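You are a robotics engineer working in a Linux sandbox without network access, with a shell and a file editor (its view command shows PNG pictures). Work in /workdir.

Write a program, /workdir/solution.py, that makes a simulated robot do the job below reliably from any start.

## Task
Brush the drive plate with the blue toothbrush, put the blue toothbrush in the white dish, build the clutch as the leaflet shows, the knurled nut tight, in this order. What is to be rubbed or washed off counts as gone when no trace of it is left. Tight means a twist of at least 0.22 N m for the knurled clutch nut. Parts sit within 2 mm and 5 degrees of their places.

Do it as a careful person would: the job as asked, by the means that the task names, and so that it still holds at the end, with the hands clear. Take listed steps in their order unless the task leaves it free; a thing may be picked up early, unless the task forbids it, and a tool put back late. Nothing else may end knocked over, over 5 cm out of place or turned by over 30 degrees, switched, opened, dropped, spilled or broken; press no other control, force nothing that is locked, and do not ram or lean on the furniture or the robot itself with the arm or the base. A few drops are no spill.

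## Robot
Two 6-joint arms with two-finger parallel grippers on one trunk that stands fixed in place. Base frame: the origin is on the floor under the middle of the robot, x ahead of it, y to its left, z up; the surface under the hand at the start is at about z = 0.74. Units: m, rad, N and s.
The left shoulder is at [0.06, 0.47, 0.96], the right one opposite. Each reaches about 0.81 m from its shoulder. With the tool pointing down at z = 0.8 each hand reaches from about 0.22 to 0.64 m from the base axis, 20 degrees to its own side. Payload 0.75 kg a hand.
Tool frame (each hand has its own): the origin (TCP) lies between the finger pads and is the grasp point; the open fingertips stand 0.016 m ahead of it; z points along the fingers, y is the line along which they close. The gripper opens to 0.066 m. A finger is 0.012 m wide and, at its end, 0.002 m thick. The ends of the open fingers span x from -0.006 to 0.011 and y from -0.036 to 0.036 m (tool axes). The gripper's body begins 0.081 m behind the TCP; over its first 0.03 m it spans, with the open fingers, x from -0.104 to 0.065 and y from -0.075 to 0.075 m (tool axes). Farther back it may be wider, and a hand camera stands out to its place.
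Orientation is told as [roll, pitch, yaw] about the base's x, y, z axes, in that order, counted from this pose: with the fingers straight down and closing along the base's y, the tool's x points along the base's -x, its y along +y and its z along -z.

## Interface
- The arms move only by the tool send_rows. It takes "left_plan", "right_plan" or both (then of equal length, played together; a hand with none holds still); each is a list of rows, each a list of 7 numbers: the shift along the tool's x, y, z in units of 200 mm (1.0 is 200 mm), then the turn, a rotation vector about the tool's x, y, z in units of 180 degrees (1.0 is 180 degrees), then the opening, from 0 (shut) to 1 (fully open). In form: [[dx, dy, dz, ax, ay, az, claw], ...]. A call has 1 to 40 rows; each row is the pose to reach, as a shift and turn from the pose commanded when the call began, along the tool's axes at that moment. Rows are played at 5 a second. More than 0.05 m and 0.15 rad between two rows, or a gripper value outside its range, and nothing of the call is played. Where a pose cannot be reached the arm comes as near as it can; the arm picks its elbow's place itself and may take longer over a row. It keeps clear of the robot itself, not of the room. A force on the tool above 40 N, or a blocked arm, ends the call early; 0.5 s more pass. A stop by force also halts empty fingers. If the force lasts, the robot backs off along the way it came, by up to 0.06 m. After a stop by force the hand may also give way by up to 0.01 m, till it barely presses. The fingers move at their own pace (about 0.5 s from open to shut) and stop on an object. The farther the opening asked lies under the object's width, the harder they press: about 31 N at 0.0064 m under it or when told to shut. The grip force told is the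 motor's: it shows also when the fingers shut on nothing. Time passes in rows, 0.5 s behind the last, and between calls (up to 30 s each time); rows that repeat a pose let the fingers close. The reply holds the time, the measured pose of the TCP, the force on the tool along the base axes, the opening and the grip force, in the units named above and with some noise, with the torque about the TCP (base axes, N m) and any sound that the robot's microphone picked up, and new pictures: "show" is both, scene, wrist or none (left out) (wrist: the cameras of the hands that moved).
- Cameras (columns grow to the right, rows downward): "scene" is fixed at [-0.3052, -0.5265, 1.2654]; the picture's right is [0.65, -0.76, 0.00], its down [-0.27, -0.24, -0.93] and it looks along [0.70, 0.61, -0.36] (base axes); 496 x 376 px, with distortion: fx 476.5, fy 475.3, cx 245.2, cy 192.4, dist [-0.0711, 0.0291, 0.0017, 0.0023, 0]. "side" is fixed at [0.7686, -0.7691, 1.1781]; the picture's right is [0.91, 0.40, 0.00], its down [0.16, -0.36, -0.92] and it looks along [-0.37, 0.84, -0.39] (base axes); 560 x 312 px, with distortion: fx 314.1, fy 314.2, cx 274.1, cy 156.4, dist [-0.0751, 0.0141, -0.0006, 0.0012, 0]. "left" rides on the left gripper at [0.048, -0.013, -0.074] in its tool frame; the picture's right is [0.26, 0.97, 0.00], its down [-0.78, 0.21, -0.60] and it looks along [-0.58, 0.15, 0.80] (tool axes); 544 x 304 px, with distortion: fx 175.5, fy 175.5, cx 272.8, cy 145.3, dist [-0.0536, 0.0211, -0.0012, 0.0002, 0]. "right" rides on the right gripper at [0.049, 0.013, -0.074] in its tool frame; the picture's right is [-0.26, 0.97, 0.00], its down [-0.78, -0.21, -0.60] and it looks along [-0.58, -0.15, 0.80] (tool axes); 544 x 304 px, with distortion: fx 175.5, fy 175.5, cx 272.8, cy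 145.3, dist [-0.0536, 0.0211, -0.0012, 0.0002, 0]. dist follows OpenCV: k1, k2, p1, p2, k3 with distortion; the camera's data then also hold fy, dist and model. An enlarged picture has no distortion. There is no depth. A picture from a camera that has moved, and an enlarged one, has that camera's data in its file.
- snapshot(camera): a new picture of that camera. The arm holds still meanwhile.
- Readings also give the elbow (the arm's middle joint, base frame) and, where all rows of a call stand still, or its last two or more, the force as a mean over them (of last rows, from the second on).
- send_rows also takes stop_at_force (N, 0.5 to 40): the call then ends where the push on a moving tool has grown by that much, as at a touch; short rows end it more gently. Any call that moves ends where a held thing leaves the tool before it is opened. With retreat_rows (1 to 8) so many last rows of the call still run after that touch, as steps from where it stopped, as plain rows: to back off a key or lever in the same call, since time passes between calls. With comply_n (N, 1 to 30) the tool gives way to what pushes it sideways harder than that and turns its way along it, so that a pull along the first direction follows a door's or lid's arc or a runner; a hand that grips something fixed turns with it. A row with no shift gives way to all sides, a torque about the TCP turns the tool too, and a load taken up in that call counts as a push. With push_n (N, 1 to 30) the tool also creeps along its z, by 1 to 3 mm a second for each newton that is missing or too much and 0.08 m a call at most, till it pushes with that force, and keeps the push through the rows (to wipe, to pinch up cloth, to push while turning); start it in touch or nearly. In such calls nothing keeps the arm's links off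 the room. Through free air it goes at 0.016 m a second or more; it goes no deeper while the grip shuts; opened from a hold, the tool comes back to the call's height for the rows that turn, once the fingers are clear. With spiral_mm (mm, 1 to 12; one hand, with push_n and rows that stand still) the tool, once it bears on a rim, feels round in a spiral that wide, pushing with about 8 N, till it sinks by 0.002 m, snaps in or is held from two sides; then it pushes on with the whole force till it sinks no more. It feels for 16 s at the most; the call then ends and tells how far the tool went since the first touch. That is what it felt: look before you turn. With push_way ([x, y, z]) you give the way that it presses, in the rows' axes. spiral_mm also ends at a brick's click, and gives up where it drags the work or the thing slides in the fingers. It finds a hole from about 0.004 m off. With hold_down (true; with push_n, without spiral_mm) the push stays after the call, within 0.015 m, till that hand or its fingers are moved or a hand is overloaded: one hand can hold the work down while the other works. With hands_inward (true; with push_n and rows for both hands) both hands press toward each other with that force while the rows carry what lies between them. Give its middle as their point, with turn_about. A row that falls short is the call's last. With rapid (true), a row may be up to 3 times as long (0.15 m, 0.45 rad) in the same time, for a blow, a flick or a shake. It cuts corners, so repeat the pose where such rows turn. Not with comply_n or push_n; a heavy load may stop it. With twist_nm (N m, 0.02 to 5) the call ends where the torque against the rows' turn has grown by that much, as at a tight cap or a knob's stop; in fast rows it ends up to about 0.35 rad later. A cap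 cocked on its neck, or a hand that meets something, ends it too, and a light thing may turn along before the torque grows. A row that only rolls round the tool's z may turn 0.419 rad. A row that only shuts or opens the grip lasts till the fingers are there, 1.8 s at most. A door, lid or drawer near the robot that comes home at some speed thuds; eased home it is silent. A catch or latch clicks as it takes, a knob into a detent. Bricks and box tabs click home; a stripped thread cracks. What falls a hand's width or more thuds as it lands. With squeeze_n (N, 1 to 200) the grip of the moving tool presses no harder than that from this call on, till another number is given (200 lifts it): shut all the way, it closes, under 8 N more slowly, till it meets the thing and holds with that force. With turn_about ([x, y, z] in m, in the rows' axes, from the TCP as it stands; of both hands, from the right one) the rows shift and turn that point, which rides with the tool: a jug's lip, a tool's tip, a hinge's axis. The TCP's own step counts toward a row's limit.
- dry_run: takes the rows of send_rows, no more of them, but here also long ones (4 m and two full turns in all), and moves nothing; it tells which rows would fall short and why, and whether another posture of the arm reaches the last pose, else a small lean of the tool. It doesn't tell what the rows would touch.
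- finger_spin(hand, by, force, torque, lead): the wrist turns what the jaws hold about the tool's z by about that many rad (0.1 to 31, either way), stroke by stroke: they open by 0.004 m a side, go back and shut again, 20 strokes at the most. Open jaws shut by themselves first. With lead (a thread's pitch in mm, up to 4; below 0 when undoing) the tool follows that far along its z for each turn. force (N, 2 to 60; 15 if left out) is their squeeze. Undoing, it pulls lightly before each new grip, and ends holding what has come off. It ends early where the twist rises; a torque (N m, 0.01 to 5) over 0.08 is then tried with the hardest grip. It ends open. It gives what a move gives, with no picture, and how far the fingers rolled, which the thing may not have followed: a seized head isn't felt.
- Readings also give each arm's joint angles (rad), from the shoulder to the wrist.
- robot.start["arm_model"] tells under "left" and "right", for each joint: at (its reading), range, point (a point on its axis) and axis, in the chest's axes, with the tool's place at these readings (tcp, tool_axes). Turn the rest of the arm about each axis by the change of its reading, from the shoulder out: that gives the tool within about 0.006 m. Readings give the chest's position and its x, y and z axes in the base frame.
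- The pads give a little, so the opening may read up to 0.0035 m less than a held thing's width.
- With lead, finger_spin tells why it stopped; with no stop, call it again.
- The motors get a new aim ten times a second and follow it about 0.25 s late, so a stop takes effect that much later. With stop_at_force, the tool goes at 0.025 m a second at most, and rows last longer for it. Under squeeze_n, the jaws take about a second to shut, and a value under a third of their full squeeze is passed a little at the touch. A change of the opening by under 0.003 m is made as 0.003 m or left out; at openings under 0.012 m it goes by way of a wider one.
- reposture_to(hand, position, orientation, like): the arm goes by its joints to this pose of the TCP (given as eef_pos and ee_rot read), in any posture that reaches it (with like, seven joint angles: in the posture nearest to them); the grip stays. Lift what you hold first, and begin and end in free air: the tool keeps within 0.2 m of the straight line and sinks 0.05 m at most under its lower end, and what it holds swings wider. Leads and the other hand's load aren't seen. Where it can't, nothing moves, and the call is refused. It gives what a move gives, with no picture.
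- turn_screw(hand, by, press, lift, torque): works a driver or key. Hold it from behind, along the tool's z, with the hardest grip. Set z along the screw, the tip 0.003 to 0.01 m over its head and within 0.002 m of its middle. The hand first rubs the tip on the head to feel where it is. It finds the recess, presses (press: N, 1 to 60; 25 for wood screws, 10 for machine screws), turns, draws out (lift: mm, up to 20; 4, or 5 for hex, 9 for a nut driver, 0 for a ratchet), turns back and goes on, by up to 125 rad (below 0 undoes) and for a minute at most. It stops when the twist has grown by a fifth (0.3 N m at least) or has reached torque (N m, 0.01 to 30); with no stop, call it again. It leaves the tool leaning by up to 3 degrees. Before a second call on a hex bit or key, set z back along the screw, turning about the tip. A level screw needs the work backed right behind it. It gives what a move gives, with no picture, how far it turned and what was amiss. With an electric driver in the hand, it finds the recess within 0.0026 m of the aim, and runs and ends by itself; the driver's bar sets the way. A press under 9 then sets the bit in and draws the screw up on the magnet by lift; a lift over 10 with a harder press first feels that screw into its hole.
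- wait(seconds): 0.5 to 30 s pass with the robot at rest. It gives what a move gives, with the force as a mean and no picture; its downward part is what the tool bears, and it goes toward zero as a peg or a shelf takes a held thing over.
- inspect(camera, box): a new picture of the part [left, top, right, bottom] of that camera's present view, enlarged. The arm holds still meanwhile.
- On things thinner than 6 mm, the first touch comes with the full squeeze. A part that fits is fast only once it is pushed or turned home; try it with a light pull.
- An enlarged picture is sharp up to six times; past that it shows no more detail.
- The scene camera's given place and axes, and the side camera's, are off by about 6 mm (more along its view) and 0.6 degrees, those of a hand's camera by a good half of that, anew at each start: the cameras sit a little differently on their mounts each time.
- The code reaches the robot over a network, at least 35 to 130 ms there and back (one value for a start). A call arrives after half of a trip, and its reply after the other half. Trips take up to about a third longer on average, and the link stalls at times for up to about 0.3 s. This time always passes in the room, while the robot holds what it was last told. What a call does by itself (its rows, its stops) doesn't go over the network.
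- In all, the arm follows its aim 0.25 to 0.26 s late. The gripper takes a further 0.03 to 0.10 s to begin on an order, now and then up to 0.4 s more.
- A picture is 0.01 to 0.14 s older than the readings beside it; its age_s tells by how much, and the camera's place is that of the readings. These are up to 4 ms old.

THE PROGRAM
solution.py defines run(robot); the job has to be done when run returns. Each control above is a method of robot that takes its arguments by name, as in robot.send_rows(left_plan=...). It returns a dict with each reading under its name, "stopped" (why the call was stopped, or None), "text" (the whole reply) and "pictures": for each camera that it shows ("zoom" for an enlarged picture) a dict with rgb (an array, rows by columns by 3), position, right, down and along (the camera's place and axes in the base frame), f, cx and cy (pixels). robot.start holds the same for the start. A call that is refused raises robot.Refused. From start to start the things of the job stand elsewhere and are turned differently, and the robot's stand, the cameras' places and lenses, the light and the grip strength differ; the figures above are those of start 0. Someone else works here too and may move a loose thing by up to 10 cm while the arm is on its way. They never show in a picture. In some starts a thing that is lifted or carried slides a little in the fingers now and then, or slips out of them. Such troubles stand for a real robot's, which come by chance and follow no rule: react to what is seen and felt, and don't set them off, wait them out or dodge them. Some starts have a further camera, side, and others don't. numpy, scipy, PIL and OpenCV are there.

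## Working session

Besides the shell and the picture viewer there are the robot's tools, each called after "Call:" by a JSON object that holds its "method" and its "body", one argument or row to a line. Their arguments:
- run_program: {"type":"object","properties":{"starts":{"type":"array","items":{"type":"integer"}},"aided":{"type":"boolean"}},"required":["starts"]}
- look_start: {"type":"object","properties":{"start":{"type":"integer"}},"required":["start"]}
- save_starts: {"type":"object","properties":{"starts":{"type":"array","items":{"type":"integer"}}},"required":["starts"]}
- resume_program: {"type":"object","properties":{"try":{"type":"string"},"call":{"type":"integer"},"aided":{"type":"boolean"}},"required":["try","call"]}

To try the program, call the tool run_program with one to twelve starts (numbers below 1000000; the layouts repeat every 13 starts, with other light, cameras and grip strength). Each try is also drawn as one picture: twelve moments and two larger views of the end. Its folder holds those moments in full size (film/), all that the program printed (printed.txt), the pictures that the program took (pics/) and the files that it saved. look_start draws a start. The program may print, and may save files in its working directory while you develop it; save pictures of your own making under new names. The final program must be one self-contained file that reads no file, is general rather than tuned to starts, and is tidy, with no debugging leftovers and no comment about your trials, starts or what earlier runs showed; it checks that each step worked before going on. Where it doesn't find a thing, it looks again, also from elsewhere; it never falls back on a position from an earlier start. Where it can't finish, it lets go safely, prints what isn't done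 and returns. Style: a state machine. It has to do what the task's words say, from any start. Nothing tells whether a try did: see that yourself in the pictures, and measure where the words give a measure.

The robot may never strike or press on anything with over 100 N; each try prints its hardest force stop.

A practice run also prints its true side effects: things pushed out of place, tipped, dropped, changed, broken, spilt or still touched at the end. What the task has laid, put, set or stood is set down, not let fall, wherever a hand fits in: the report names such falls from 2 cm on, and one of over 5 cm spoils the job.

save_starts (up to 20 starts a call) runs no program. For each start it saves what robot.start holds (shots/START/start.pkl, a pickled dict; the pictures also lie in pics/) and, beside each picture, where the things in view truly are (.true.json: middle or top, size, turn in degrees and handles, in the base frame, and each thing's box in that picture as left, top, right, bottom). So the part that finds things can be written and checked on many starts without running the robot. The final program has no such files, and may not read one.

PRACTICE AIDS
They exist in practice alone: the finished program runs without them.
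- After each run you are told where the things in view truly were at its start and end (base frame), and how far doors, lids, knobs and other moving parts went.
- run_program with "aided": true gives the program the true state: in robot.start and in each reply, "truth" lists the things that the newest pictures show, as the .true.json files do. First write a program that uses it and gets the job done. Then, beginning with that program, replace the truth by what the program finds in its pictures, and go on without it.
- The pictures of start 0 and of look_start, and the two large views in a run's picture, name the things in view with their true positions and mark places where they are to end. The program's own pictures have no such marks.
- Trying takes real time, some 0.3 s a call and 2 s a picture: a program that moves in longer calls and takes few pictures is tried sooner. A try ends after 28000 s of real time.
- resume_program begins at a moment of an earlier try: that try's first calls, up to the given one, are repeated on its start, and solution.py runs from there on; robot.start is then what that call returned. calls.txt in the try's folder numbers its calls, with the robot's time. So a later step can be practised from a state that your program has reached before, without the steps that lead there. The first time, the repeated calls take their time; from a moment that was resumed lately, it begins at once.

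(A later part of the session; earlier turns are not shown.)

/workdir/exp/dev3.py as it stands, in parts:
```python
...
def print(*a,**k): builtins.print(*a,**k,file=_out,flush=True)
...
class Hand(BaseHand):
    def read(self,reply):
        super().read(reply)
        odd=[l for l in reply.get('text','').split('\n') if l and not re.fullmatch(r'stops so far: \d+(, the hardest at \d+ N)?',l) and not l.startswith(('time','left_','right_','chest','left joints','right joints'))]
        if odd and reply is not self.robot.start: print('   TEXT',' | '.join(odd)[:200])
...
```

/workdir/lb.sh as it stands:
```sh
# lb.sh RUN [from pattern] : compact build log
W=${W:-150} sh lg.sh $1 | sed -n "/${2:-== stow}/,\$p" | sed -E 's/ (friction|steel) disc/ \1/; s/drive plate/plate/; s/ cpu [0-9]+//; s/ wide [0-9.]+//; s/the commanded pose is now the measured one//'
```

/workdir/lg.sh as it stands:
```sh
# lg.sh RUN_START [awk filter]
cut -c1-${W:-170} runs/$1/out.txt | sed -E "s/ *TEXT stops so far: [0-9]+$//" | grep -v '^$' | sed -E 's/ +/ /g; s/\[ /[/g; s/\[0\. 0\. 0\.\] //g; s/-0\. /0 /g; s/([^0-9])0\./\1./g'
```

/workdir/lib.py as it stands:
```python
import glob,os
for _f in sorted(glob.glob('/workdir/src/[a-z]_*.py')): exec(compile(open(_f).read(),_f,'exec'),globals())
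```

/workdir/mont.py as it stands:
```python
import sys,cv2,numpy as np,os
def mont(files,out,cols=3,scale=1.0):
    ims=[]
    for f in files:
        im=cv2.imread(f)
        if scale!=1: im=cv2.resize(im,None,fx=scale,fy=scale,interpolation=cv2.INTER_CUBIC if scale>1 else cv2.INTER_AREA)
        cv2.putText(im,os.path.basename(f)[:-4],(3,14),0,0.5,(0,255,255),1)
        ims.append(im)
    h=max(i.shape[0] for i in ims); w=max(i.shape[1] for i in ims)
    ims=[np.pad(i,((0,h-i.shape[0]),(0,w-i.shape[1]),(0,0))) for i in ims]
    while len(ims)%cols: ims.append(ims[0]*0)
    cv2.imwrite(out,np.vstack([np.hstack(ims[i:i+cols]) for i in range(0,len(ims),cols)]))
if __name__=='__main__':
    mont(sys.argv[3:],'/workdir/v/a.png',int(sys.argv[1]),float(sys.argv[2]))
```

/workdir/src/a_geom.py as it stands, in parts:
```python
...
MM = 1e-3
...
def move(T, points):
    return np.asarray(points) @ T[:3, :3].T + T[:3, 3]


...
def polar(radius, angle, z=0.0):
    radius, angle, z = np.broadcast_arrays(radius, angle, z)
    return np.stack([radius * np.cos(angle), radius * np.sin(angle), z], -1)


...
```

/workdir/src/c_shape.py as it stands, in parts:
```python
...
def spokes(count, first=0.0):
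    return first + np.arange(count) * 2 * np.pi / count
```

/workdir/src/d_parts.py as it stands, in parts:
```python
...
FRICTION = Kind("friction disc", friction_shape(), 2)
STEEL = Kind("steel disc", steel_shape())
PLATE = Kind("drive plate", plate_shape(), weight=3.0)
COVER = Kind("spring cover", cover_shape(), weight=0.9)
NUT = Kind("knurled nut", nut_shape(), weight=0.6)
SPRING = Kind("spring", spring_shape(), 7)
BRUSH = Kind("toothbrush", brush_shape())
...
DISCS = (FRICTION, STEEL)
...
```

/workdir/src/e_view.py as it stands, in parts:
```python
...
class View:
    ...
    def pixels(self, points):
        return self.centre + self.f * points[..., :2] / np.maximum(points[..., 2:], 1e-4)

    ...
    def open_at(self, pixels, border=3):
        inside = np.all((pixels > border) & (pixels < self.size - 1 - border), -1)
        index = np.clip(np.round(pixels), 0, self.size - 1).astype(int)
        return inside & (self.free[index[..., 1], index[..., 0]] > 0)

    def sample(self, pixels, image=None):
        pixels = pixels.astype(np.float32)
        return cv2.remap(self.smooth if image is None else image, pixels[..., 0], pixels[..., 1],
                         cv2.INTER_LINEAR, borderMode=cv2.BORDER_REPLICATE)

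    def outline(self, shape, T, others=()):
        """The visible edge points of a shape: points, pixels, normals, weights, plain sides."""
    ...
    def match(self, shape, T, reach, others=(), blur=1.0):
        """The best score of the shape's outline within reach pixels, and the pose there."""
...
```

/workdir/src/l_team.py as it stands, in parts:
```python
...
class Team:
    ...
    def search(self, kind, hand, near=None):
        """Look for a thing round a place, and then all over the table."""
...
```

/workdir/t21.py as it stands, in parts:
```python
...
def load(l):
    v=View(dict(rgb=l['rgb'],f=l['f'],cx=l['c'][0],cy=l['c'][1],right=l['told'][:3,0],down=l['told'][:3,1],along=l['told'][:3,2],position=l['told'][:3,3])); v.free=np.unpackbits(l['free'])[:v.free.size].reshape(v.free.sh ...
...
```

```bash
cd /workdir; for s in 54 56 59 62; do echo "--- $s"; grep -E 'DROP|Trouble|Traceback|Error' runs/033_start$s/out.txt | grep -v slipped | uniq -c | cut -c1-120; done; sh lb.sh 033_start62 '== clear_jig' | head -70
```

```text
--- 54
      1 Trouble: 'function' object has no attribute 'tolist'.
      1 Traceback (most recent call last):
      1 AttributeError: 'function' object has no attribute 'tolist'
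      1   DROP spring stroke [329. 181.  10.] w0.0
      1   DROP friction disc stroke [469. 169.  64.] w0.0
      1   DROP friction disc stroke [468. 167.  70.] w0.0
      1   DROP steel disc travel [465. 171. 110.] w0.0
      1   DROP drive plate stroke [465. 166. 112.] w0.0
      1 Trouble: no drive plate is to be found.
      1   DROP spring stroke [435. 148.  68.] w0.0
      2 Trouble: the spring is not where it was.
      1 Trouble: the spring is out of reach.
      4 Trouble: the spring is not where it was.
      1 Trouble: the spring is out of reach.
--- 56
      1 Trouble: 'function' object has no attribute 'tolist'.
      1 Traceback (most recent call last):
      1 AttributeError: 'function' object has no attribute 'tolist'
      1 Trouble: the drive plate is not where it was.
      1   DROP friction disc stroke [473. 168.  63.] w0.0
      1   DROP friction disc stroke [474. 168.  63.] w0.0
      1   DROP steel disc travel [469. 155. 123.] w0.0
      1   DROP drive plate travel [474. 165. 122.] w0.0
      8 Trouble: no drive plate is to be found.
--- 59
      1 Trouble: 'function' object has no attribute 'tolist'.
      1 Traceback (most recent call last):
      1 AttributeError: 'function' object has no attribute 'tolist'
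      1   DROP friction disc stroke [514. 123.  62.] w0.0
      1   DROP steel disc travel [490. -35.  49.] w0.0
      1   DROP friction disc stroke [515. 124.  65.] w0.0
      1   DROP drive plate travel [514. 118. 123.] w0.0
      8 Trouble: no drive plate is to be found.
--- 62
      1 Trouble: 'function' object has no attribute 'tolist'.
      1 Traceback (most recent call last):
      1 AttributeError: 'function' object has no attribute 'tolist'
      1   DROP friction disc stroke [473. 122.  71.] w0.0
      1   DROP steel disc travel [474. 120. 133.] w0.0
      8 Trouble: the steel disc is out of reach.
== clear_jig t=208 
== take_part t=208 friction
 33 sight friction .93 252 [-.9 -.1 -.6 -.5 .1 14.9] T(549,277,16) d[2 1 -1] y-75/15 t0
 34 sight disc rest .68 66 [1.5 .4 -.1 .1 . 7.2] 
 cost .3 grip left t10 h 32 s.475 w24 
 35 sight friction .92 147 [-.5 -.2 -.5 .5 .1 .3] T(549,277,16) d[2 1 -1] y-75/15 t0
 take [.8 -.2 .3] [.4 -.2 2. ] w35.1
 closed [.2 -.3 .3] [-2. 1.5 -.1] w23.4
 36 hold friction .93 123 [-.3 .2 .7 .2 -.1 .1] w23.4 T(548,278,49) d[2 0 0] y-75/16 t0
== fit_part t=238 friction
 place t10 h -10 s.515
 37 hold friction .89 117 [-.1 .6 .2 . .1 -.1] w23.4 T(472,121,115) d[2 0 0] y-136/-45 t0
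 DROP friction stroke [473. 122. 71.] w.0
Trouble: the friction slipped out of the hand.
== recover t=250 
== take_part t=253 friction
 38 sight friction .91 204 [1. -1.6 .6 .1 -.4 -.5] T(470,120,48) d[2 0 0] y-136/-45 t0
== check_seat t=257 
 39 sight friction .91 206 [.3 -.1 .6 .3 -.3 -.5] T(470,120,48) d[2 0 0] y-136/-45 t0
== take_part t=257 steel
 40 sight steel .93 298 [-1.2 -1.5 -.2 -.2 .1 9.2] T(571,-51,15) d[2 0 0] y-111/9 t0
 41 sight disc rest .62 56 [-2. . -.2 .1 0 1.2] 
 cost 6.0== shift t=262 
 shiftplan left steel c inf False
 shiftplan right steel c inf False
 grip left t50 h 22 s.575 w23 
 42 sight steel .89 209 [.3 -.4 .5 -.2 0 0 ] T(571,-51,15) d[3 0 0] y-111/9 t0
 take [.5 .5 -1.1] [-4.7 5.8 3. ] w34.7
 take [1.5 .2 1. ] [-2.7 4.1 3.2] w34.7
 take [-1.1 -1.3 -.8] [-4.6 5.7 3.6] w34.7
 take [-.9 -.4 -.3] [-4.9 5.1 2.6] w34.7
 closed [-.1 -1.5 2.6] [-3. 4.7 .2] w22.2
 43 hold steel .54 102 [-.5 .6 1.6 -.6 -.7 -27.5] w22.2 T(571,-51,44) d[1 0 0] y-111/-18 t1
== fit_part t=290 steel
 place t49 h -55 s.497
 TEXT stopped in row 20 (left hand): the held thing left the tool; 
 DROP steel travel [474. 120. 133.] w.0
Trouble: the steel slipped out of the hand.
== recover t=300 
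== take_part t=303 steel
 44 sight steel 1.00 58 [.3 -2.8 -3.6 -9.2 -2.4 53.4] T(546,19,15) d[-74 101 31] y-60/-35 t1
 cost inf== shift t=309 
 shiftplan left steel c inf False
 shiftplan right steel c inf False
Trouble: the steel is out of reach.
== recover t=309 
== take_part t=313 steel
 45 sight steel .99 67 [.2 0 -1.4 2.2 -.6 2.5] T(546,19,15) d[-74 101 29] y-60/-32 t1
 cost inf== shift t=315 
 shiftplan left steel c inf False
 shiftplan right steel c inf False
Trouble: the steel is out of reach.
== recover t=315 
== take_part t=318 steel
 46 sight steel .98 63 [0 .2 -.3 -.1 0 13.6] T(546,19,15) d[-74 102 29] y-60/-19 t1
 cost inf== shift t=320 
 shiftplan left steel c inf False
 shiftplan right steel c inf False
Trouble: the steel is out of reach.
== recover t=320 
== take_part t=323 steel
 47 sight steel 1.00 58 [-.2 -.2 1. -1.4 1.8 . ] T(546,19,15) d[-74 101 30] y-60/-19 t1
 cost inf== shift t=325 
 shiftplan left steel c inf False
 shiftplan right steel c inf False
Trouble: the steel is out of reach.
== recover t=325 
== take_part t=328 steel
 48 sight steel 1.00 61 [.1 .1 -.6 1.4 -1.6 3.6] T(546,19,15) d[-74 101 29] y-60/-15 t1
 cost inf== shift t=330 
```

```bash
cd /workdir && sh lb.sh 033_start54 'DROP spring stroke .435' | head -48 | cut -c1-130; echo; sh lb.sh 033_start54 'DROP drive\|DROP plate' | head -16| cut -c1-130; echo;  sh lb.sh 033_start59 'DROP plate' | head -16| cut -c1-130; echo; sh lb.sh 033_start56 'DROP plate' | head -12| cut -c1-130; echo; sh lb.sh 033_start54 'DROP spring stroke .329' | head -6| cut -c1-130
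```

```text
 DROP spring stroke [435. 148. 68.] w.0
Trouble: the spring slipped out of the hand.
== recover t=1050 
== take_part t=1054 spring
 115 sight spring .81 42 [-4. -15.7 -9.2 -1.1 3.1 . ] T(441,160,64) d[3 -27 4] y-14/-121 t89
 cost 1.3 grip left t35 h -79 s.501 w10 
 116 sight spring .28 5 [.8 -.9 14. -1.2 .2 -.1] T(441,160,64) d[10 -16 2] y-14/-119 t89
Trouble: the spring is not where it was.
== recover t=1061 
== take_part t=1063 spring
 117 sight spring .70 28 [-.3 -.2 -.1 -3.1 -.9 .1] T(441,160,64) d[2 -27 4] y-14/-125 t89
 cost 3.5 grip left t35 h -76 s.494 w10 
 118 sight spring .58 11 [-.1 -5.6 13.9 -1.4 .1 -.1] T(441,160,64) d[13 -17 4] y-14/-122 t89
Trouble: the spring is not where it was.
== recover t=1073 
== take_part t=1074 spring
 119 sight spring .76 38 [1.1 -3.1 10.9 -1.2 -3.4 0 ] T(441,160,64) d[10 -19 3] y-14/79 t89
 cost inf== shift t=1079 
 shiftplan left spring c inf False
 shiftplan right spring c inf False
Trouble: the spring is out of reach.
== recover t=1079 
== take_part t=1081 spring
 120 sight spring .88 70 [.7 4.1 -10.3 4.4 1. 0 ] T(441,160,64) d[3 -27 2] y-14/114 t89
 cost 3.8 grip left t55 h -79 s.505 w10 
 121 sight spring .00 0 [3.8 -8.2 7.4 -4.1 -3.1 -1.4] T(441,160,64) d[13 -24 -1] y-14/46 t89
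Trouble: the spring is not where it was.
== recover t=1089 
== take_part t=1090 spring
 122 sight spring .75 38 [-2.9 -3.5 -.9 2.5 1.9 . ] T(441,160,64) d[6 -30 5] y-14/-134 t89
 cost 5.3== shift t=1095 
 shiftplan left spring c inf False
 shiftplan right spring c inf False
 grip left t55 h -82 s.516 w10 
 123 sight spring .00 0 [-3.3 .7 6.5 . . . ] T(441,160,64) d[8 -24 8] y-14/-134 t89
Trouble: the spring is not where it was.
== recover t=1101 
== take_part t=1103 spring
 124 sight spring .76 38 [.8 8.9 1.5 2. -2.9 . ] T(441,160,64) d[-1 -24 5] y-14/71 t89
 cost 5.3== shift t=1108 
 shiftplan left spring c inf False
 shiftplan right spring c inf False
 grip left t35 h -84 s.506 w10 
 125 sight spring .45 14 [1.3 2.2 14.5 -1.4 .1 .1] T(441,160,64) d[5 -10 4] y-14/76 t89
Trouble: the spring is not where it was.
== recover t=1113 
== take_part t=1115 spring
 126 sight spring .75 60 [-5.8 -2.3 .1 -.7 -3.9 0 ] T(441,160,64) d[1 -25 11] y-14/60 t89

 DROP plate stroke [465. 166. 112.] w.0
Trouble: the plate slipped out of the hand.
== recover t=546 
== take_part t=548 plate
 71 sight plate .28 90 [-8.4 -5.5 -10.9 -5.9 -3.8 -101. ] T(470,170,69) d[-9 4 20] y-92/169 t0
 72 sight plate .30 92 [1.5 -5.5 -16.1 -9.2 -.6 -88.7] T(470,170,69) d[-9 -7 14] y-92/-178 t0
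 73 sight plate .31 98 [-5. -1.7 -25.4 -.8 7.1 -133.4] T(470,170,69) d[-8 0 5] y-92/136 t0
== search t=606 
 75 sight plate .40 25 [-2.4 -3.1 .7 0 .1 22.3] T(470,170,69) d[24 -8 -51] y-92/22 t0
 80 sight plate .09 28 [4. -23.9 2.9 .3 1. 179.1] T(470,170,69) d[67 129 -49] y-92/179 t0
 81 sight plate .46 28 [0 -6.8 .2 . 0 -70.2] T(470,170,69) d[20 -8 -52] y-92/-70 t0
 91 sight plate .08 26 [2.9 -24.4 2.2 1.1 .4 178.9] T(470,170,69) d[67 129 -50] y-92/179 t0
 92 sight plate .11 30 [9.8 -.1 7.4 1.6 -4. -170.5] T(470,170,69) d[3 -353 -44] y-92/-171 t0
 99 sight plate .07 22 [34.2 11.1 4.5 .6 -.3 22.1] T(470,170,69) d[29 -345 -47] y-92/22 t0
 100 sight plate .06 17 [37.8 -21.4 5.5 1.6 -.3 157.3] T(470,170,69) d[21 -233 -46] y-92/157 t0
Trouble: no plate is to be found.



 DROP spring stroke [329. 181. 10.] w.0
Trouble: the spring slipped out of the hand.
== recover t=252 
== clear_jig t=255 
== take_part t=255 friction
 37 sight friction .99 259 [-1.3 .4 .3 -.3 -.4 -6.5] T(557,535,16) d[-3 -2 0] y-97/-6 t0
```

```bash
cd /workdir && for s in 59 56; do grep -A7 'DROP drive' runs/033_start$s/out.txt | cut -c1-150; done; grep -A45 'no drive plate' runs/033_start54/out.txt | grep -E 'plate|==' | head -14 | cut -c1-150; ls runs/033_start59/d* | grep -n plate | tail -n +12 | head -6;  ls runs/033_start56/d* | grep plate | tail -n +12 | head -12
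```

```text
  DROP drive plate travel [514. 118. 123.] w0.0
Trouble: the drive plate slipped out of the hand.
== recover t=714 cpu 107 
== take_part t=717 cpu 107 drive plate
  77 sight drive plate 0.15 51 [-14.3   7.    8.1   2.2  -2.5 124.8]  T(355,-46,17) d[166 178 105] y-5/34 t180
  78 sight drive plate 0.14 45 [-25.4  20.3   7.2   3.7  12.3 -68.6]  T(355,-46,17) d[177 187 103] y-5/-160 t180
  79 sight drive plate 0.14 47 [-0.3  0.8 -7.4  0.9  1.4  0.9]  T(355,-46,17) d[160 164  89] y-5/-89 t180
== search t=776 cpu 176 
  DROP drive plate travel [474. 165. 122.] w0.0
Trouble: the drive plate slipped out of the hand.
== recover t=660 cpu 52 
== take_part t=663 cpu 52 drive plate
  87 sight drive plate 0.18 57 [ -8.  -11.2 -15.1 -10.2   1.9 -88.2]  T(488,68,44) d[-24 103  40] y179/-178 t28
  88 sight drive plate 0.16 49 [-12.4 -22.5   0.9  -8.1  -2.3 -87.9]  T(488,68,44) d[-34 108  56] y179/-178 t28
  89 sight drive plate 0.20 59 [ 20.   -5.4  -3.2   0.9   0.2 -19.4]  T(488,68,44) d[-20  77  52] y179/-110 t28
== search t=724 cpu 124 
Trouble: no drive plate is to be found.
== recover t=882 cpu 210 
== take_part t=899 cpu 210 drive plate
  101 sight drive plate 0.81 274 [-13.5   5.8 -26.7   6.1  22.1  -2.7]  T(470,170,69) d[-3 -1  0] y-92/-93 t0
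== check_seat t=925 cpu 234 
  102 sight drive plate 0.73 251 [ 0.3  0.5 -0.5 -0.2  1.2 -2.7]  T(470,170,69) d[-2 -2  0] y-92/-93 t0
== take_part t=925 cpu 234 spring
== fit_part t=974 cpu 235 spring
  108 sight drive plate 0.69 143 [ 1.1 -0.6 -0.1  0.   0.   0. ]  T(470,170,69) d[-3 -2  1] y-92/-93 t0
== check_seat t=1009 cpu 235 
  109 sight drive plate 0.76 167 [-0.3 -0.   0.4 -0.   0.  -0.2]  T(470,170,69) d[-3 -2  1] y-93/-93 t0
== take_part t=1009 cpu 236 spring
== fit_part t=1039 cpu 236 spring
== recover t=1050 cpu 237 
77:runs/033_start59/d076_hold_driveplate.jpg
78:runs/033_start59/d077_sight_driveplate.jpg
79:runs/033_start59/d078_sight_driveplate.jpg
80:runs/033_start59/d079_sight_driveplate.jpg
82:runs/033_start59/d081_sight_driveplate.jpg
83:runs/033_start59/d082_sight_driveplate.jpg
runs/033_start56/d047_sight_driveplate.jpg
runs/033_start56/d048_sight_driveplate.jpg
runs/033_start56/d049_sight_driveplate.jpg
runs/033_start56/d084_sight_driveplate.jpg
runs/033_start56/d085_sight_driveplate.jpg
runs/033_start56/d086_hold_driveplate.jpg
runs/033_start56/d087_sight_driveplate.jpg
runs/033_start56/d088_sight_driveplate.jpg
runs/033_start56/d089_sight_driveplate.jpg
runs/033_start56/d091_sight_driveplate.jpg
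runs/033_start56/d096_sight_driveplate.jpg
runs/033_start56/d097_sight_driveplate.jpg
```

```bash
cd /workdir && python3 - <<'EOF'
import glob,re,numpy as np
for f in sorted(glob.glob('runs/02[46]*/out.txt')+glob.glob('runs/03[123]*/out.txt')):
    first=False; out=[]; n=0
    for l in open(f):
        if l.startswith('  closed'): first=True
        m=re.match(r'\s+(\d+) hold ([a-z ]+) ([\d. ]+) \[([^\]]*)\]',l)
        if m:
            v=np.array(m[4].split(),float)
            if not first and m[2]!='toothbrush':
                n+=1
                if np.linalg.norm(v[:3])>1.8 or np.abs(v[3:5]).max()>2.5: out.append('%s %s %s'%(m[1],m[2][:6],v.tolist()))
            first=False
    print(f[5:-8],n,'; '.join(out)[:330])
EOF
```

```text
024_start104 29 85 steel  [0.3, -0.1, -2.7, 3.0, -1.5, -12.3]
024_start105 0 
024_start109 1 
024_start111 27 
026_start24 27 
026_start27 7 
026_start29 10 
026_start33 29 
031_start40 45 
031_start42 29 74 steel  [-1.6, 0.9, 0.3, 0.1, 0.0, -0.0]
031_start43 4 
031_start45 26 
032_start53 22 
032_start57 27 
032_start61 28 
032_start64 5 
033_start54 10 
033_start56 6 
033_start59 6 
033_start62 1 
```

```bash
cd /workdir && python3 - <<'EOF'
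import glob,re,numpy as np
for f in sorted(glob.glob('runs/02[46]*/out.txt')+glob.glob('runs/03[123]*/out.txt')):
    first=False; out=[]; n=0
    for l in open(f):
        if l.startswith('  closed'): first=True
        m=re.match(r'\s+(\d+) hold ([a-z ]+) ([\d. ]+) \[([^\]]*)\]',l)
        if m:
            v=np.array(m[4].split(),float)
            if first: out.append('%s%.1f'%(m[2][:2],v[2]))
            elif m[2]=='toothbrush' and (np.linalg.norm(v[:3])>4 or np.abs(v[3:]).max()>5): out.append('B%s'%v.round().astype(int).tolist())
            first=False
    print(f[5:-8],' '.join(out)[:230])
EOF
python3 - <<'EOF'
import pickle,numpy as np
np.set_printoptions(precision=2,suppress=True,linewidth=170)
for r in ['032_start64','032_start53','031_start43']:
    M=pickle.load(open(f'/workdir/runs/{r}/log.pkl','rb'))['moves']
    for i,m in enumerate(M):
        if m['held'] and not m['ok']:
            for x in M[i-2:i+1]: print(r,x['by'],'%.1f'%x['t'],len(x['route']),x['force'],np.degrees(x['q']-x['route'][-1]))
EOF
grep -B3 -A3 ' 101[0-9]\.' runs/032_start64/calls.txt | head; grep -B14 'left the tool' runs/031_start43/out.txt | grep -E 'hold|closed|grip|TEXT' | cut -c1-170
```

```text
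024_start104 to-0.2 B[0, 6, 1, 0, 1, -10] B[2, 2, -1, 0, 0, -5] B[0, 3, 1, 0, 0, -5] to-1.4 dr0.1 B[2, 7, -1, 0, -1, -11] B[-4, -1, 0, 0, 0, 0] fr0.1 st0.7 st-0.7 fr0.0 fr0.3 dr-0.0 sp1.5 sp0.6 sp-0.1 sp0.2 sp-0.5 sp-0.1 sp-0.2 sp0.2 kn-0.0
024_start105 
024_start109 dr0.0 to1.8 B[2, 6, -1, 0, -1, -9] B[1, 4, 2, 0, 1, -4] B[1, -17, 2, 0, 1, 20] B[0, -16, 2, 0, 1, 16] B[2, -14, 2, 0, 1, 17] to0.1 B[3, 8, 0, 0, 0, -11] to0.6
024_start111 to0.8 B[2, -10, 2, 0, 1, 16] B[3, 12, 1, 0, 1, -15] B[4, 12, 0, 0, 0, -17] B[3, 12, 0, 0, 0, -16] B[3, 12, 0, 0, 0, -16] B[3, 12, 0, 0, 0, -15] B[3, 12, 0, 0, 0, -15] B[3, 13, 0, 0, 0, -16] B[-3, 7, -5, -1, -3, -13] B[1, 13, -1, 0
026_start24 to1.2 fr-0.0 st1.6 st3.0 fr0.2 dr-0.2 sp-0.1 sp0.3 sp-0.1 sp-0.4 sp-0.4 sp0.0 sp0.1 sp0.1 kn-0.4
026_start27 to-0.3 sp0.4 fr0.3 st3.3 st0.5 st0.4
026_start29 to-0.2 fr0.1 st0.1 st2.1 fr-0.3 dr-0.0 dr0.4
026_start33 to-1.0 fr-0.1 st0.3 st-0.1 st0.9 fr-0.1 dr0.1 sp2.9 sp1.0 sp0.1 sp-0.0 sp-0.5 sp-0.1 sp0.0 sp0.3 kn-0.4
031_start40 to-0.2 sp2.2 fr1.0 st0.2 st1.0 fr0.6 dr0.0 dr-0.4 sp1.0 sp1.8 sp2.0 sp3.3 sp1.6 sp0.6 sp0.7 sp0.5
031_start42 to1.2 fr1.9 st0.2 st0.4 fr-0.1 fr0.5 dr-0.0 dr-0.6 sp1.1 sp-0.6 sp0.6 sp-0.1 sp0.1 sp0.9 sp1.2 sp0.1 kn0.0
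031_start43 to0.1 B[2, 1, -7, 0, -5, 0] fr0.1 fr-0.4 st1.6 st0.3
031_start45 to0.6 fr0.4 st0.6 fr0.0 dr-0.1 sp0.4 sp0.0 sp-0.1 sp-0.2 sp0.3 sp-0.5 sp-0.5 sp0.1 kn-0.4
032_start53 to-0.1 sp2.5 fr0.4 fr-0.3 st4.0 st0.4 fr0.9 dr0.2 dr-0.0 sp0.8 sp0.1 sp2.6 sp0.3 sp2.3
032_start57 to1.8 dr-0.0 B[-1, 0, 4, 0, 2, 0] fr0.4 st1.5 fr0.0 dr0.2 sp2.1 sp-0.2 sp0.1 sp0.0 sp-0.5 sp0.1 sp-0.1 sp0.2 kn-0.6
032_start61 to1.5 fr0.4 st0.1 st-0.0 fr0.6 dr-0.1 dr-0.0 sp-0.4 sp-0.2 sp0.1 sp0.4 sp-0.8 sp-0.1 sp0.2 sp0.5 kn-0.1
032_start64 to0.1 dr-0.1 kn0.2 fr-0.2 fr0.2
033_start54 sp-0.0 fr0.6 fr0.3 st0.6 st0.2 fr-0.1 dr0.1 sp-0.1 sp-0.0
033_start56 fr0.1 fr0.9 fr1.6 st1.1 st-0.0 fr-0.3 dr-0.2
033_start59 fr0.1 st1.7 st1.5 st0.4 fr0.4 fr0.3 dr-0.1
033_start62 fr0.7 st1.6
032_start64 fit_disc 1009.0 6 [ 1.7 -0.8  1.4] [ 0.09 -0.   -0.11 -0.33  0.29  0.55]
032_start64 poise 1011.3 8 [-0.2 -0.4  1. ] [-0.04 -0.11  0.13 -0.26  0.19  0.23]
032_start64 poise 1013.0 9 [ 0.8 -0.2  1.8] [-0.11 -0.4  -0.25 -0.19  0.63  0.01]
032_start53 fit_disc 810.7 9 [ 0.6 -1.3  1.5] [ 0.   -0.37  0.52 -0.32 -0.54  0.77]
032_start53 fit_disc 813.1 9 [-1.8  1.   2.6] [-0.1  -0.52  0.44  0.03 -0.48  0.68]
032_start53 fit_disc 814.4 9 [-0.3 -0.6  0.9] [ 0.05 -0.88 -0.4   0.74  0.88 -0.87]
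031_start43 take 740.8 6 [ 4.6  0.4 -1. ] [-0.01  0.06 -0.28  0.17 -0.08 -0.45]
031_start43 take 742.7 7 [ 2.   0.6 -3.4] [-0.1   0.16 -0.01  0.31 -0.61 -0.39]
031_start43 fit_part 745.7 24 [-0.8  0.4  0. ] [-33.4    0.84   8.96   1.5  -10.37  -5.73]
031_start43 take 999.5 6 [-4.8  5.2  1.1] [-0.05  0.07 -1.08  0.69  0.12 -1.06]
031_start43 take 1001.6 8 [ 5.9 -6.8 -5.6] [-0.03  0.45  0.3  -0.49  0.04  0.57]
031_start43 fit_part 1005.2 21 [ 1.  -2.6 -0.8] [ -0.77   8.48  -9.86  -6.4  -21.71 -19.97]
336 1006.3 s send_rows
337 1006.4 s inspect
338 1009.0 s send_rows
339 1011.3 s send_rows
340 1013.0 s send_rows
341 1014.4 s send_rows
342 1016.2 s send_rows
343 1020.2 s send_rows
344 1020.3 s inspect
345 1025.8 s send_rows
  cost 0.3  grip left t10 h -19 s0.460 w24 
  closed [2.1 0.2 1. ] [ 4.6  0.4 -1. ] w23.3
  70 hold friction disc 0.88 128 [ 1.9  0.5  0.1  0.1 -0.4 -0.2] w23.3 wide 0.88 T(535,528,49) d[ 5 -4  0] y-97/-7 t1
   TEXT stopped in row 6 (left hand): the held thing left the tool; the commanded pose is now the measured one
  grip left t50 h  40 s0.569 w23 
  closed [ 1.7 -2.3  2.2] [-4.8  5.2  1.1] w22.2
  110 hold steel disc 0.85 175 [ 0.1 -0.8  1.6 -0.6 -0.3  1.2] w22.2 wide 0.85 T(554,-18,43) d[ 4 -4  0] y-92/29 t0
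   TEXT stopped in row 10 (left hand): the held thing left the tool; the commanded pose is now the measured one
```

```bash
cd /workdir && python3 mont.py 2 1 runs/033_start54/d115* runs/033_start54/d120* runs/033_start56/d090* runs/033_start62/d044*; ls runs/033_start56/d090*; sh lb.sh 033_start59 'DROP steel' | head -24 | cut -c1-130
```

```text
runs/033_start56/d090_survey.jpg
 DROP steel travel [490. -35. 49.] w.0
Trouble: the steel slipped out of the hand.
== recover t=348 
== take_part t=350 steel
 46 sight steel .28 68 [33.8 -38.6 22.8 -8.9 -11.9 22.4] T(554,-104,15) d[-41 23 22] y-84/9 t0
 47 sight steel .19 45 [38. -27.5 29.3 -4.6 -22.3 -16.8] T(554,-104,15) d[-34 33 29] y-84/-31 t0
 48 sight steel .33 84 [41.8 -33.8 25.6 -10.4 -6.2 15.1] T(554,-104,15) d[-32 26 25] y-84/1 t0
== search t=421 
 50 sight steel .94 297 [-.8 -2.1 -.1 -.1 0 -25. ] T(554,-104,15) d[-6 2 0] y-84/-25 t0
 cost inf== shift t=446 
 shiftplan left steel c inf False
 shiftplan right steel c 4.7 ('(377,45) lean 4', 't32 h -31 s.542')
 51 sight plate .87 298 [-.2 .8 -.2 .2 0 .3] T(358,-50,17) d[-5 3 0] y122/123 t0
 52 sight steel .98 295 [.1 5. -.5 .3 0 1.9] T(554,-104,15) d[-4 6 0] y-84/-23 t0
 shiftplan right steel c 4.7 ('(377,44) lean 4', 't32 h -32 s.541')
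 grip right t35 h -34 s.542 w23 
 53 sight steel .94 247 [-.5 .3 .2 .1 -.1 . ] T(554,-104,15) d[-4 7 0] y-84/-23 t0
 take [-1.3 -.7 -1.8] [-4.1 -4.6 2.5] w33.9
 take [.1 -.1 .5] [-5.3 -5.4 1.2] w33.9
 closed [.7 1.4 1.4] [-.9 -1.2 -.6] w22.2
 54 hold steel .90 173 [.4 .2 1.5 .1 -.2 -.3] w22.2 T(553,-104,46) d[-5 6 0] y-85/-24 t1
 55 hold steel .95 183 [.1 -.1 .1 0 . -.1] w22.2 T(384,39,21) d[-7 4 1] y-61/0 t5
 set [1.4 .4 2.9] [-2. -4.8 3.2] w22.2
== take_part t=526 steel
```

View /workdir/v/a.png

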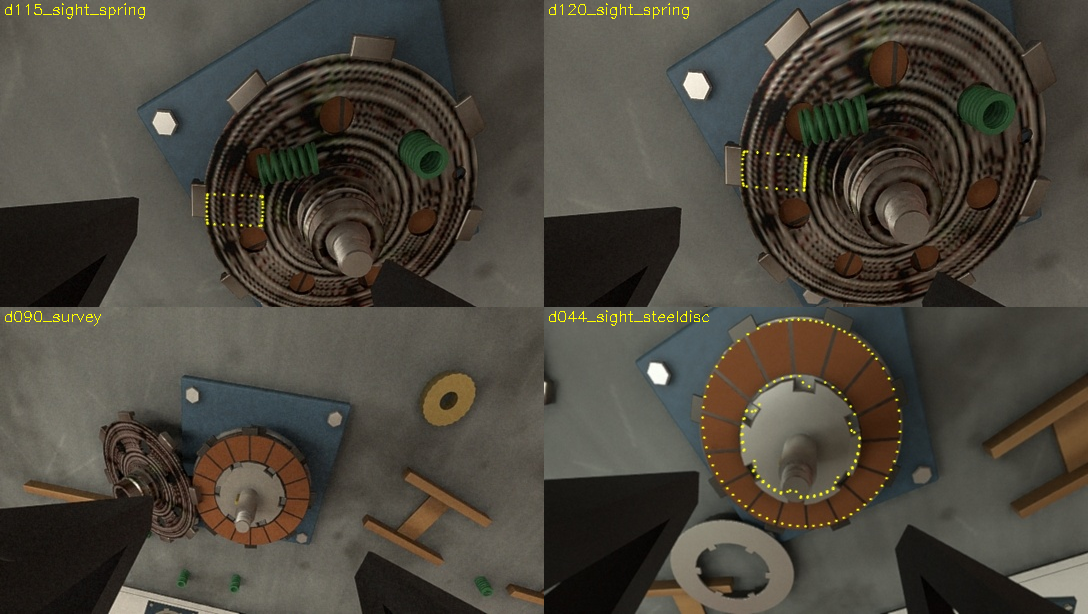

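```bash
cd /workdir && python3 - <<'EOF'
import glob,re
for f in sorted(glob.glob('runs/026*/out.txt')+glob.glob('runs/03[123]*/out.txt')):
    L=open(f).read().split('\n')
    for i,l in enumerate(L):
        m=re.search(r'grip (left|right) (t.*)',l)
        if m and 'sight steel' in L[i+1]:
            seg=[]; 
            for x in L[i+2:i+30]:
                if 'take_part' in x: break
                seg.append(x)
            tk=[re.search(r'\[(.*?)\]',x)[1].split() for x in seg if x.startswith('  take')]; cl=[re.search(r'\[(.*?)\]',x)[1].split()+[x.split()[-1]] for x in seg if x.startswith('  closed')]
            h=[re.search(r'\[(.*?)\]',x)[1].split() for x in seg if ' hold steel' in x]
            print(f[5:-8].replace('start',''),m[1][0],m[2],'| take',len(tk),*(tk[-1] if tk else []),'| cl',*(cl[0] if cl else []),'| hold',*(h[0][2::3] if h else []),'|','LEFT'*any('left the tool' in x for x in seg),'DROP'*any('DROP' in x for x in seg),'missed'*any('missed' in x for x in seg))
EOF
grep -B10 'DROP steel' runs/033_start59/out.txt | cut -c1-150
```

```text
026_24 r t30 h -35 s0.567 w23  | take 1 -0.1 0.3 0.1 | cl 2.1 1. 1.2 w22.1 | hold 1.6 -0. |   
026_24 l t15 h  20 s0.567 w23  | take 5 -2. 1.9 -2.8 | cl -0.2 0. 0.2 w22.1 | hold 3. 0.1 |   
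026_27 r t40 h  17 s0.577 w23  | take 1 -0.1 0.2 0.8 | cl 1. 1.1 2.3 w22.1 | hold 3.3 -0.2 |   
026_27 l t34 h -55 s0.558 w23  | take 2 -0.5 0.4 -0.7 | cl 0.5 -0.3 -0.4 w22.1 | hold 0.5 -0.3 |   
026_27 l t40 h  33 s0.555 w23 flush | take 1 0.6 0. 1.3 | cl -0.3 -1.5 1.3 w21.8 | hold 0.4 0.1 | LEFT  
026_29 r t40 h  -7 s0.582 w23  | take 5 -0.2 -0. -2.4 | cl 0. -0.8 -2.1 w22.2 | hold 0.1 -0.2 |   
026_29 l t21 h  -5 s0.537 w23  | take 2 0.1 1.2 0.6 | cl 0.9 -0.3 2.6 w22.2 | hold 2.1 0.2 |   
026_33 r t10 h -27 s0.570 w23  | take 1 -1. 0.8 -0.3 | cl -1. 0.8 -0.5 w22.1 | hold 0.3 -0.1 |   
026_33 l t14 h  50 s0.563 w23  | take 1 0.5 -0.8 -0.1 | cl 0.9 -1.3 -0.4 w22.1 | hold -0.1 -0. |   
026_33 l t 0 h  66 s0.538 w20 flush | take 1 0.8 -0.3 1.2 | cl 1.1 -1.1 1. w19.0 | hold 0.9 -0.3 |   
031_40 r t50 h -38 s0.575 w23  | take 1 0.2 1. 0.1 | cl 0.4 0.8 0.3 w22.1 | hold 0.2 -0.4 |   
031_40 l t44 h  42 s0.539 w23  | take 1 -0.3 0.1 -0.2 | cl 0. -0.6 1.1 w22.1 | hold 1. 0.1 |   
031_42 r t40 h  -7 s0.581 w23  | take 1 0.9 0.3 -0. | cl 0.7 0. 0.1 w22.2 | hold 0.2 0.1 |   
031_42 l t44 h  60 s0.548 w23  | take 2 0.2 -0.4 -0.6 | cl 0.1 -1.5 0.2 w22.2 | hold 0.4 -0.3 |   
031_43 l t50 h  40 s0.569 w23  | take 3 0.9 -1.1 1. | cl 1.7 -2.3 2.2 w22.2 | hold 1.6 1.2 | LEFT  
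031_43 l t29 h -28 s0.552 w20  | take 1 0.2 -0. -0.7 | cl 1. -0.9 -1.2 w19.2 | hold 0.3 -0.8 |   
031_45 l t50 h  38 s0.571 w23  | take 1 0. -0.3 0.2 | cl 0.2 -0.4 0.4 w22.4 | hold 0.6 0.3 |   
032_53 r t50 h -38 s0.576 w23  | take 1 -0.7 -0. -0.3 | cl 1.7 1.9 4.4 w22.1 | hold 4. -3.5 |   
032_53 l t40 h-108 s0.503 w23 flush | take 1 1.3 -0.1 1.4 | cl 3. -0.6 1.6 w16.8 | hold |   missed
032_53 l t40 h -91 s0.470 w23 flush | take 4 0.4 -1. 1.6 | cl 2.4 -1.9 1.6 w22.1 | hold 0.4 -0.1 |   
032_57 l t40 h   9 s0.559 w23  | take 1 -0.7 0.5 0.1 | cl 0.9 -0.3 1.6 w22.4 | hold 1.5 0. |   
032_61 r t35 h -39 s0.537 w23  | take 1 0.1 0.4 -0.3 | cl 0.2 0.4 -0.3 w22.2 | hold 0.1 -0. |   
032_61 l t44 h  79 s0.558 w23  | take 2 -1.4 -0.4 -0.9 | cl -0.6 -2.5 -0.5 w22.2 | hold -0. -0.8 |   
033_54 l t40 h  42 s0.564 w23  | take 5 -0.6 0.2 -0.5 | cl 0.1 -1.2 -0.3 w22.1 | hold 0.6 -0.1 |  DROP 
033_54 l t33 h  63 s0.416 w20  | take 1 0.2 0.9 -0.2 | cl -0.3 0.3 0.4 w19.0 | hold 0.2 3.8 |   
033_56 l t45 h  40 s0.575 w23  | take 1 0.3 0.4 0.3 | cl 1.6 -0.8 1.5 w22.0 | hold 1.1 0.1 |  DROP 
033_56 l t 7 h  23 s0.538 w20 flush | take 1 -0.5 -0.1 2.4 | cl -0.2 -1.2 0.4 w19.0 | hold -0. -2.6 |   
033_59 r t35 h -33 s0.545 w23  | take 3 -0.5 -0.6 -0.3 | cl 0.1 0.9 1.7 w22.2 | hold 1.7 -0.3 |  DROP 
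033_59 r t35 h -34 s0.542 w23  | take 2 0.1 -0.1 0.5 | cl 0.7 1.4 1.4 w22.2 | hold 1.5 -0.3 |   
033_59 l t37 h  82 s0.558 w23  | take 1 -0.4 -0.3 0.8 | cl 0.5 -0.9 1.1 w22.2 | hold 0.4 -0.2 |   
033_62 l t50 h  22 s0.575 w23  | take 4 -0.9 -0.4 -0.3 | cl -0.1 -1.5 2.6 w22.2 | hold 1.6 -27.5 | LEFT DROP 
  42 sight drive plate 0.87 297 [-0.8 -0.4  0.5  0.1  0.   1.7]  T(358,-50,17) d[-5  3  0] y122/123 t0
  43 sight steel disc 0.99 299 [-0.  -0.1 -0.2  0.3 -0.1 -0. ]  T(556,-103,15) d[-3  6  0] y-84/-23 t0
  shiftplan right steel disc c 4.7 ('(377,45) lean 4', 't32 h -31 s0.542') cpu 4
  grip right t35 h -33 s0.545 w23 
  44 sight steel disc 0.95 241 [-0.5  0.3  0.1  0.3 -0.1  0.1]  T(556,-103,15) d[-4  7  0] y-84/-23 t0
  take [-0.1 -0.9 -1.5] [-4.3 -5.1  2.6] w34.1
  take [0.2 1.  1.5] [-3.5 -3.   2.2] w34.1
  take [-0.5 -0.6 -0.3] [-4.5 -4.2  1.8] w34.1
  closed [0.1 0.9 1.7] [-4.1 -4.2 -0.5] w22.2
  45 hold steel disc 0.89 170 [ 0.3  0.4  1.7  0.3 -0.2 -0.3] w22.2 wide 0.90 T(554,-104,42) d[-4  6  0] y-84/-23 t1
  DROP steel disc travel [490. -35.  49.] w0.0
```

```bash
cd /workdir && cat > t22.py <<'EOF'
from t21 import *
import glob,collections
C=collections.defaultdict(list)
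for f in sorted(glob.glob('runs/03[123]*/log.pkl')):
    o=collections.defaultdict(list)
    for l in pickle.load(open(f,'rb'))['log']:
        if l.get('share',0)>.8 and l['tag'].startswith('sight'):
            k=l['tag'][6:]; v=load(l); T=l['Ts'][0]
            kind={x.name:x for x in (FRICTION,STEEL,PLATE,COVER,NUT,SPRING,BRUSH)}.get(k)
            if kind and l['by']=='recognise': C[k].append(v.outline(kind.shape,T)[3].sum()*l['share']/len(kind.shape.rows))
            if kind in DISCS:
                px=v.pixels(move(T,polar(40*MM,spokes(48),3*MM)))[None]; r,_,b=v.sample(px,v.rgb)[0][v.open_at(px[0])].astype(float).T+6; o[k].append(np.median(np.log(r/b)))
    print(f[5:-8],{k[:5]:np.round([min(x),max(x)],2).tolist() for k,x in o.items()})
for k,x in C.items(): print(k,np.round(np.percentile(x,[0,10,50]),2).tolist())
EOF
python3 t22.py
```

```text
031_start40 {'frict': [0.96, 1.03], 'steel': [0.14, 0.34]}
031_start42 {'frict': [1.21, 1.3], 'steel': [0.29, 0.49]}
031_start43 {'frict': [1.07, 1.12], 'steel': [0.28, 0.35]}
031_start45 {'frict': [1.02, 1.11], 'steel': [0.26, 0.31]}
032_start53 {'frict': [1.14, 1.21], 'steel': [0.22, 0.42]}
032_start57 {'frict': [0.91, 0.97], 'steel': [0.02, 0.14]}
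032_start61 {'frict': [1.02, 1.09], 'steel': [0.11, 0.27]}
032_start64 {'frict': [1.03, 1.06]}
033_start54 {'frict': [1.02, 1.11], 'steel': [0.13, 0.31]}
033_start56 {'frict': [0.92, 1.05], 'steel': [0.13, 0.3]}
033_start59 {'frict': [0.98, 1.05], 'steel': [0.16, 0.28]}
033_start62 {'frict': [0.98, 1.0], 'steel': [0.21, 1.01]}
drive plate [0.47, 0.53, 0.76]
toothbrush [0.78, 0.81, 0.86]
spring [0.3, 0.67, 0.73]
friction disc [0.81, 0.83, 0.86]
steel disc [0.57, 0.62, 0.66]
spring cover [0.56, 0.56, 0.57]
knurled nut [0.43, 0.43, 0.46]
```

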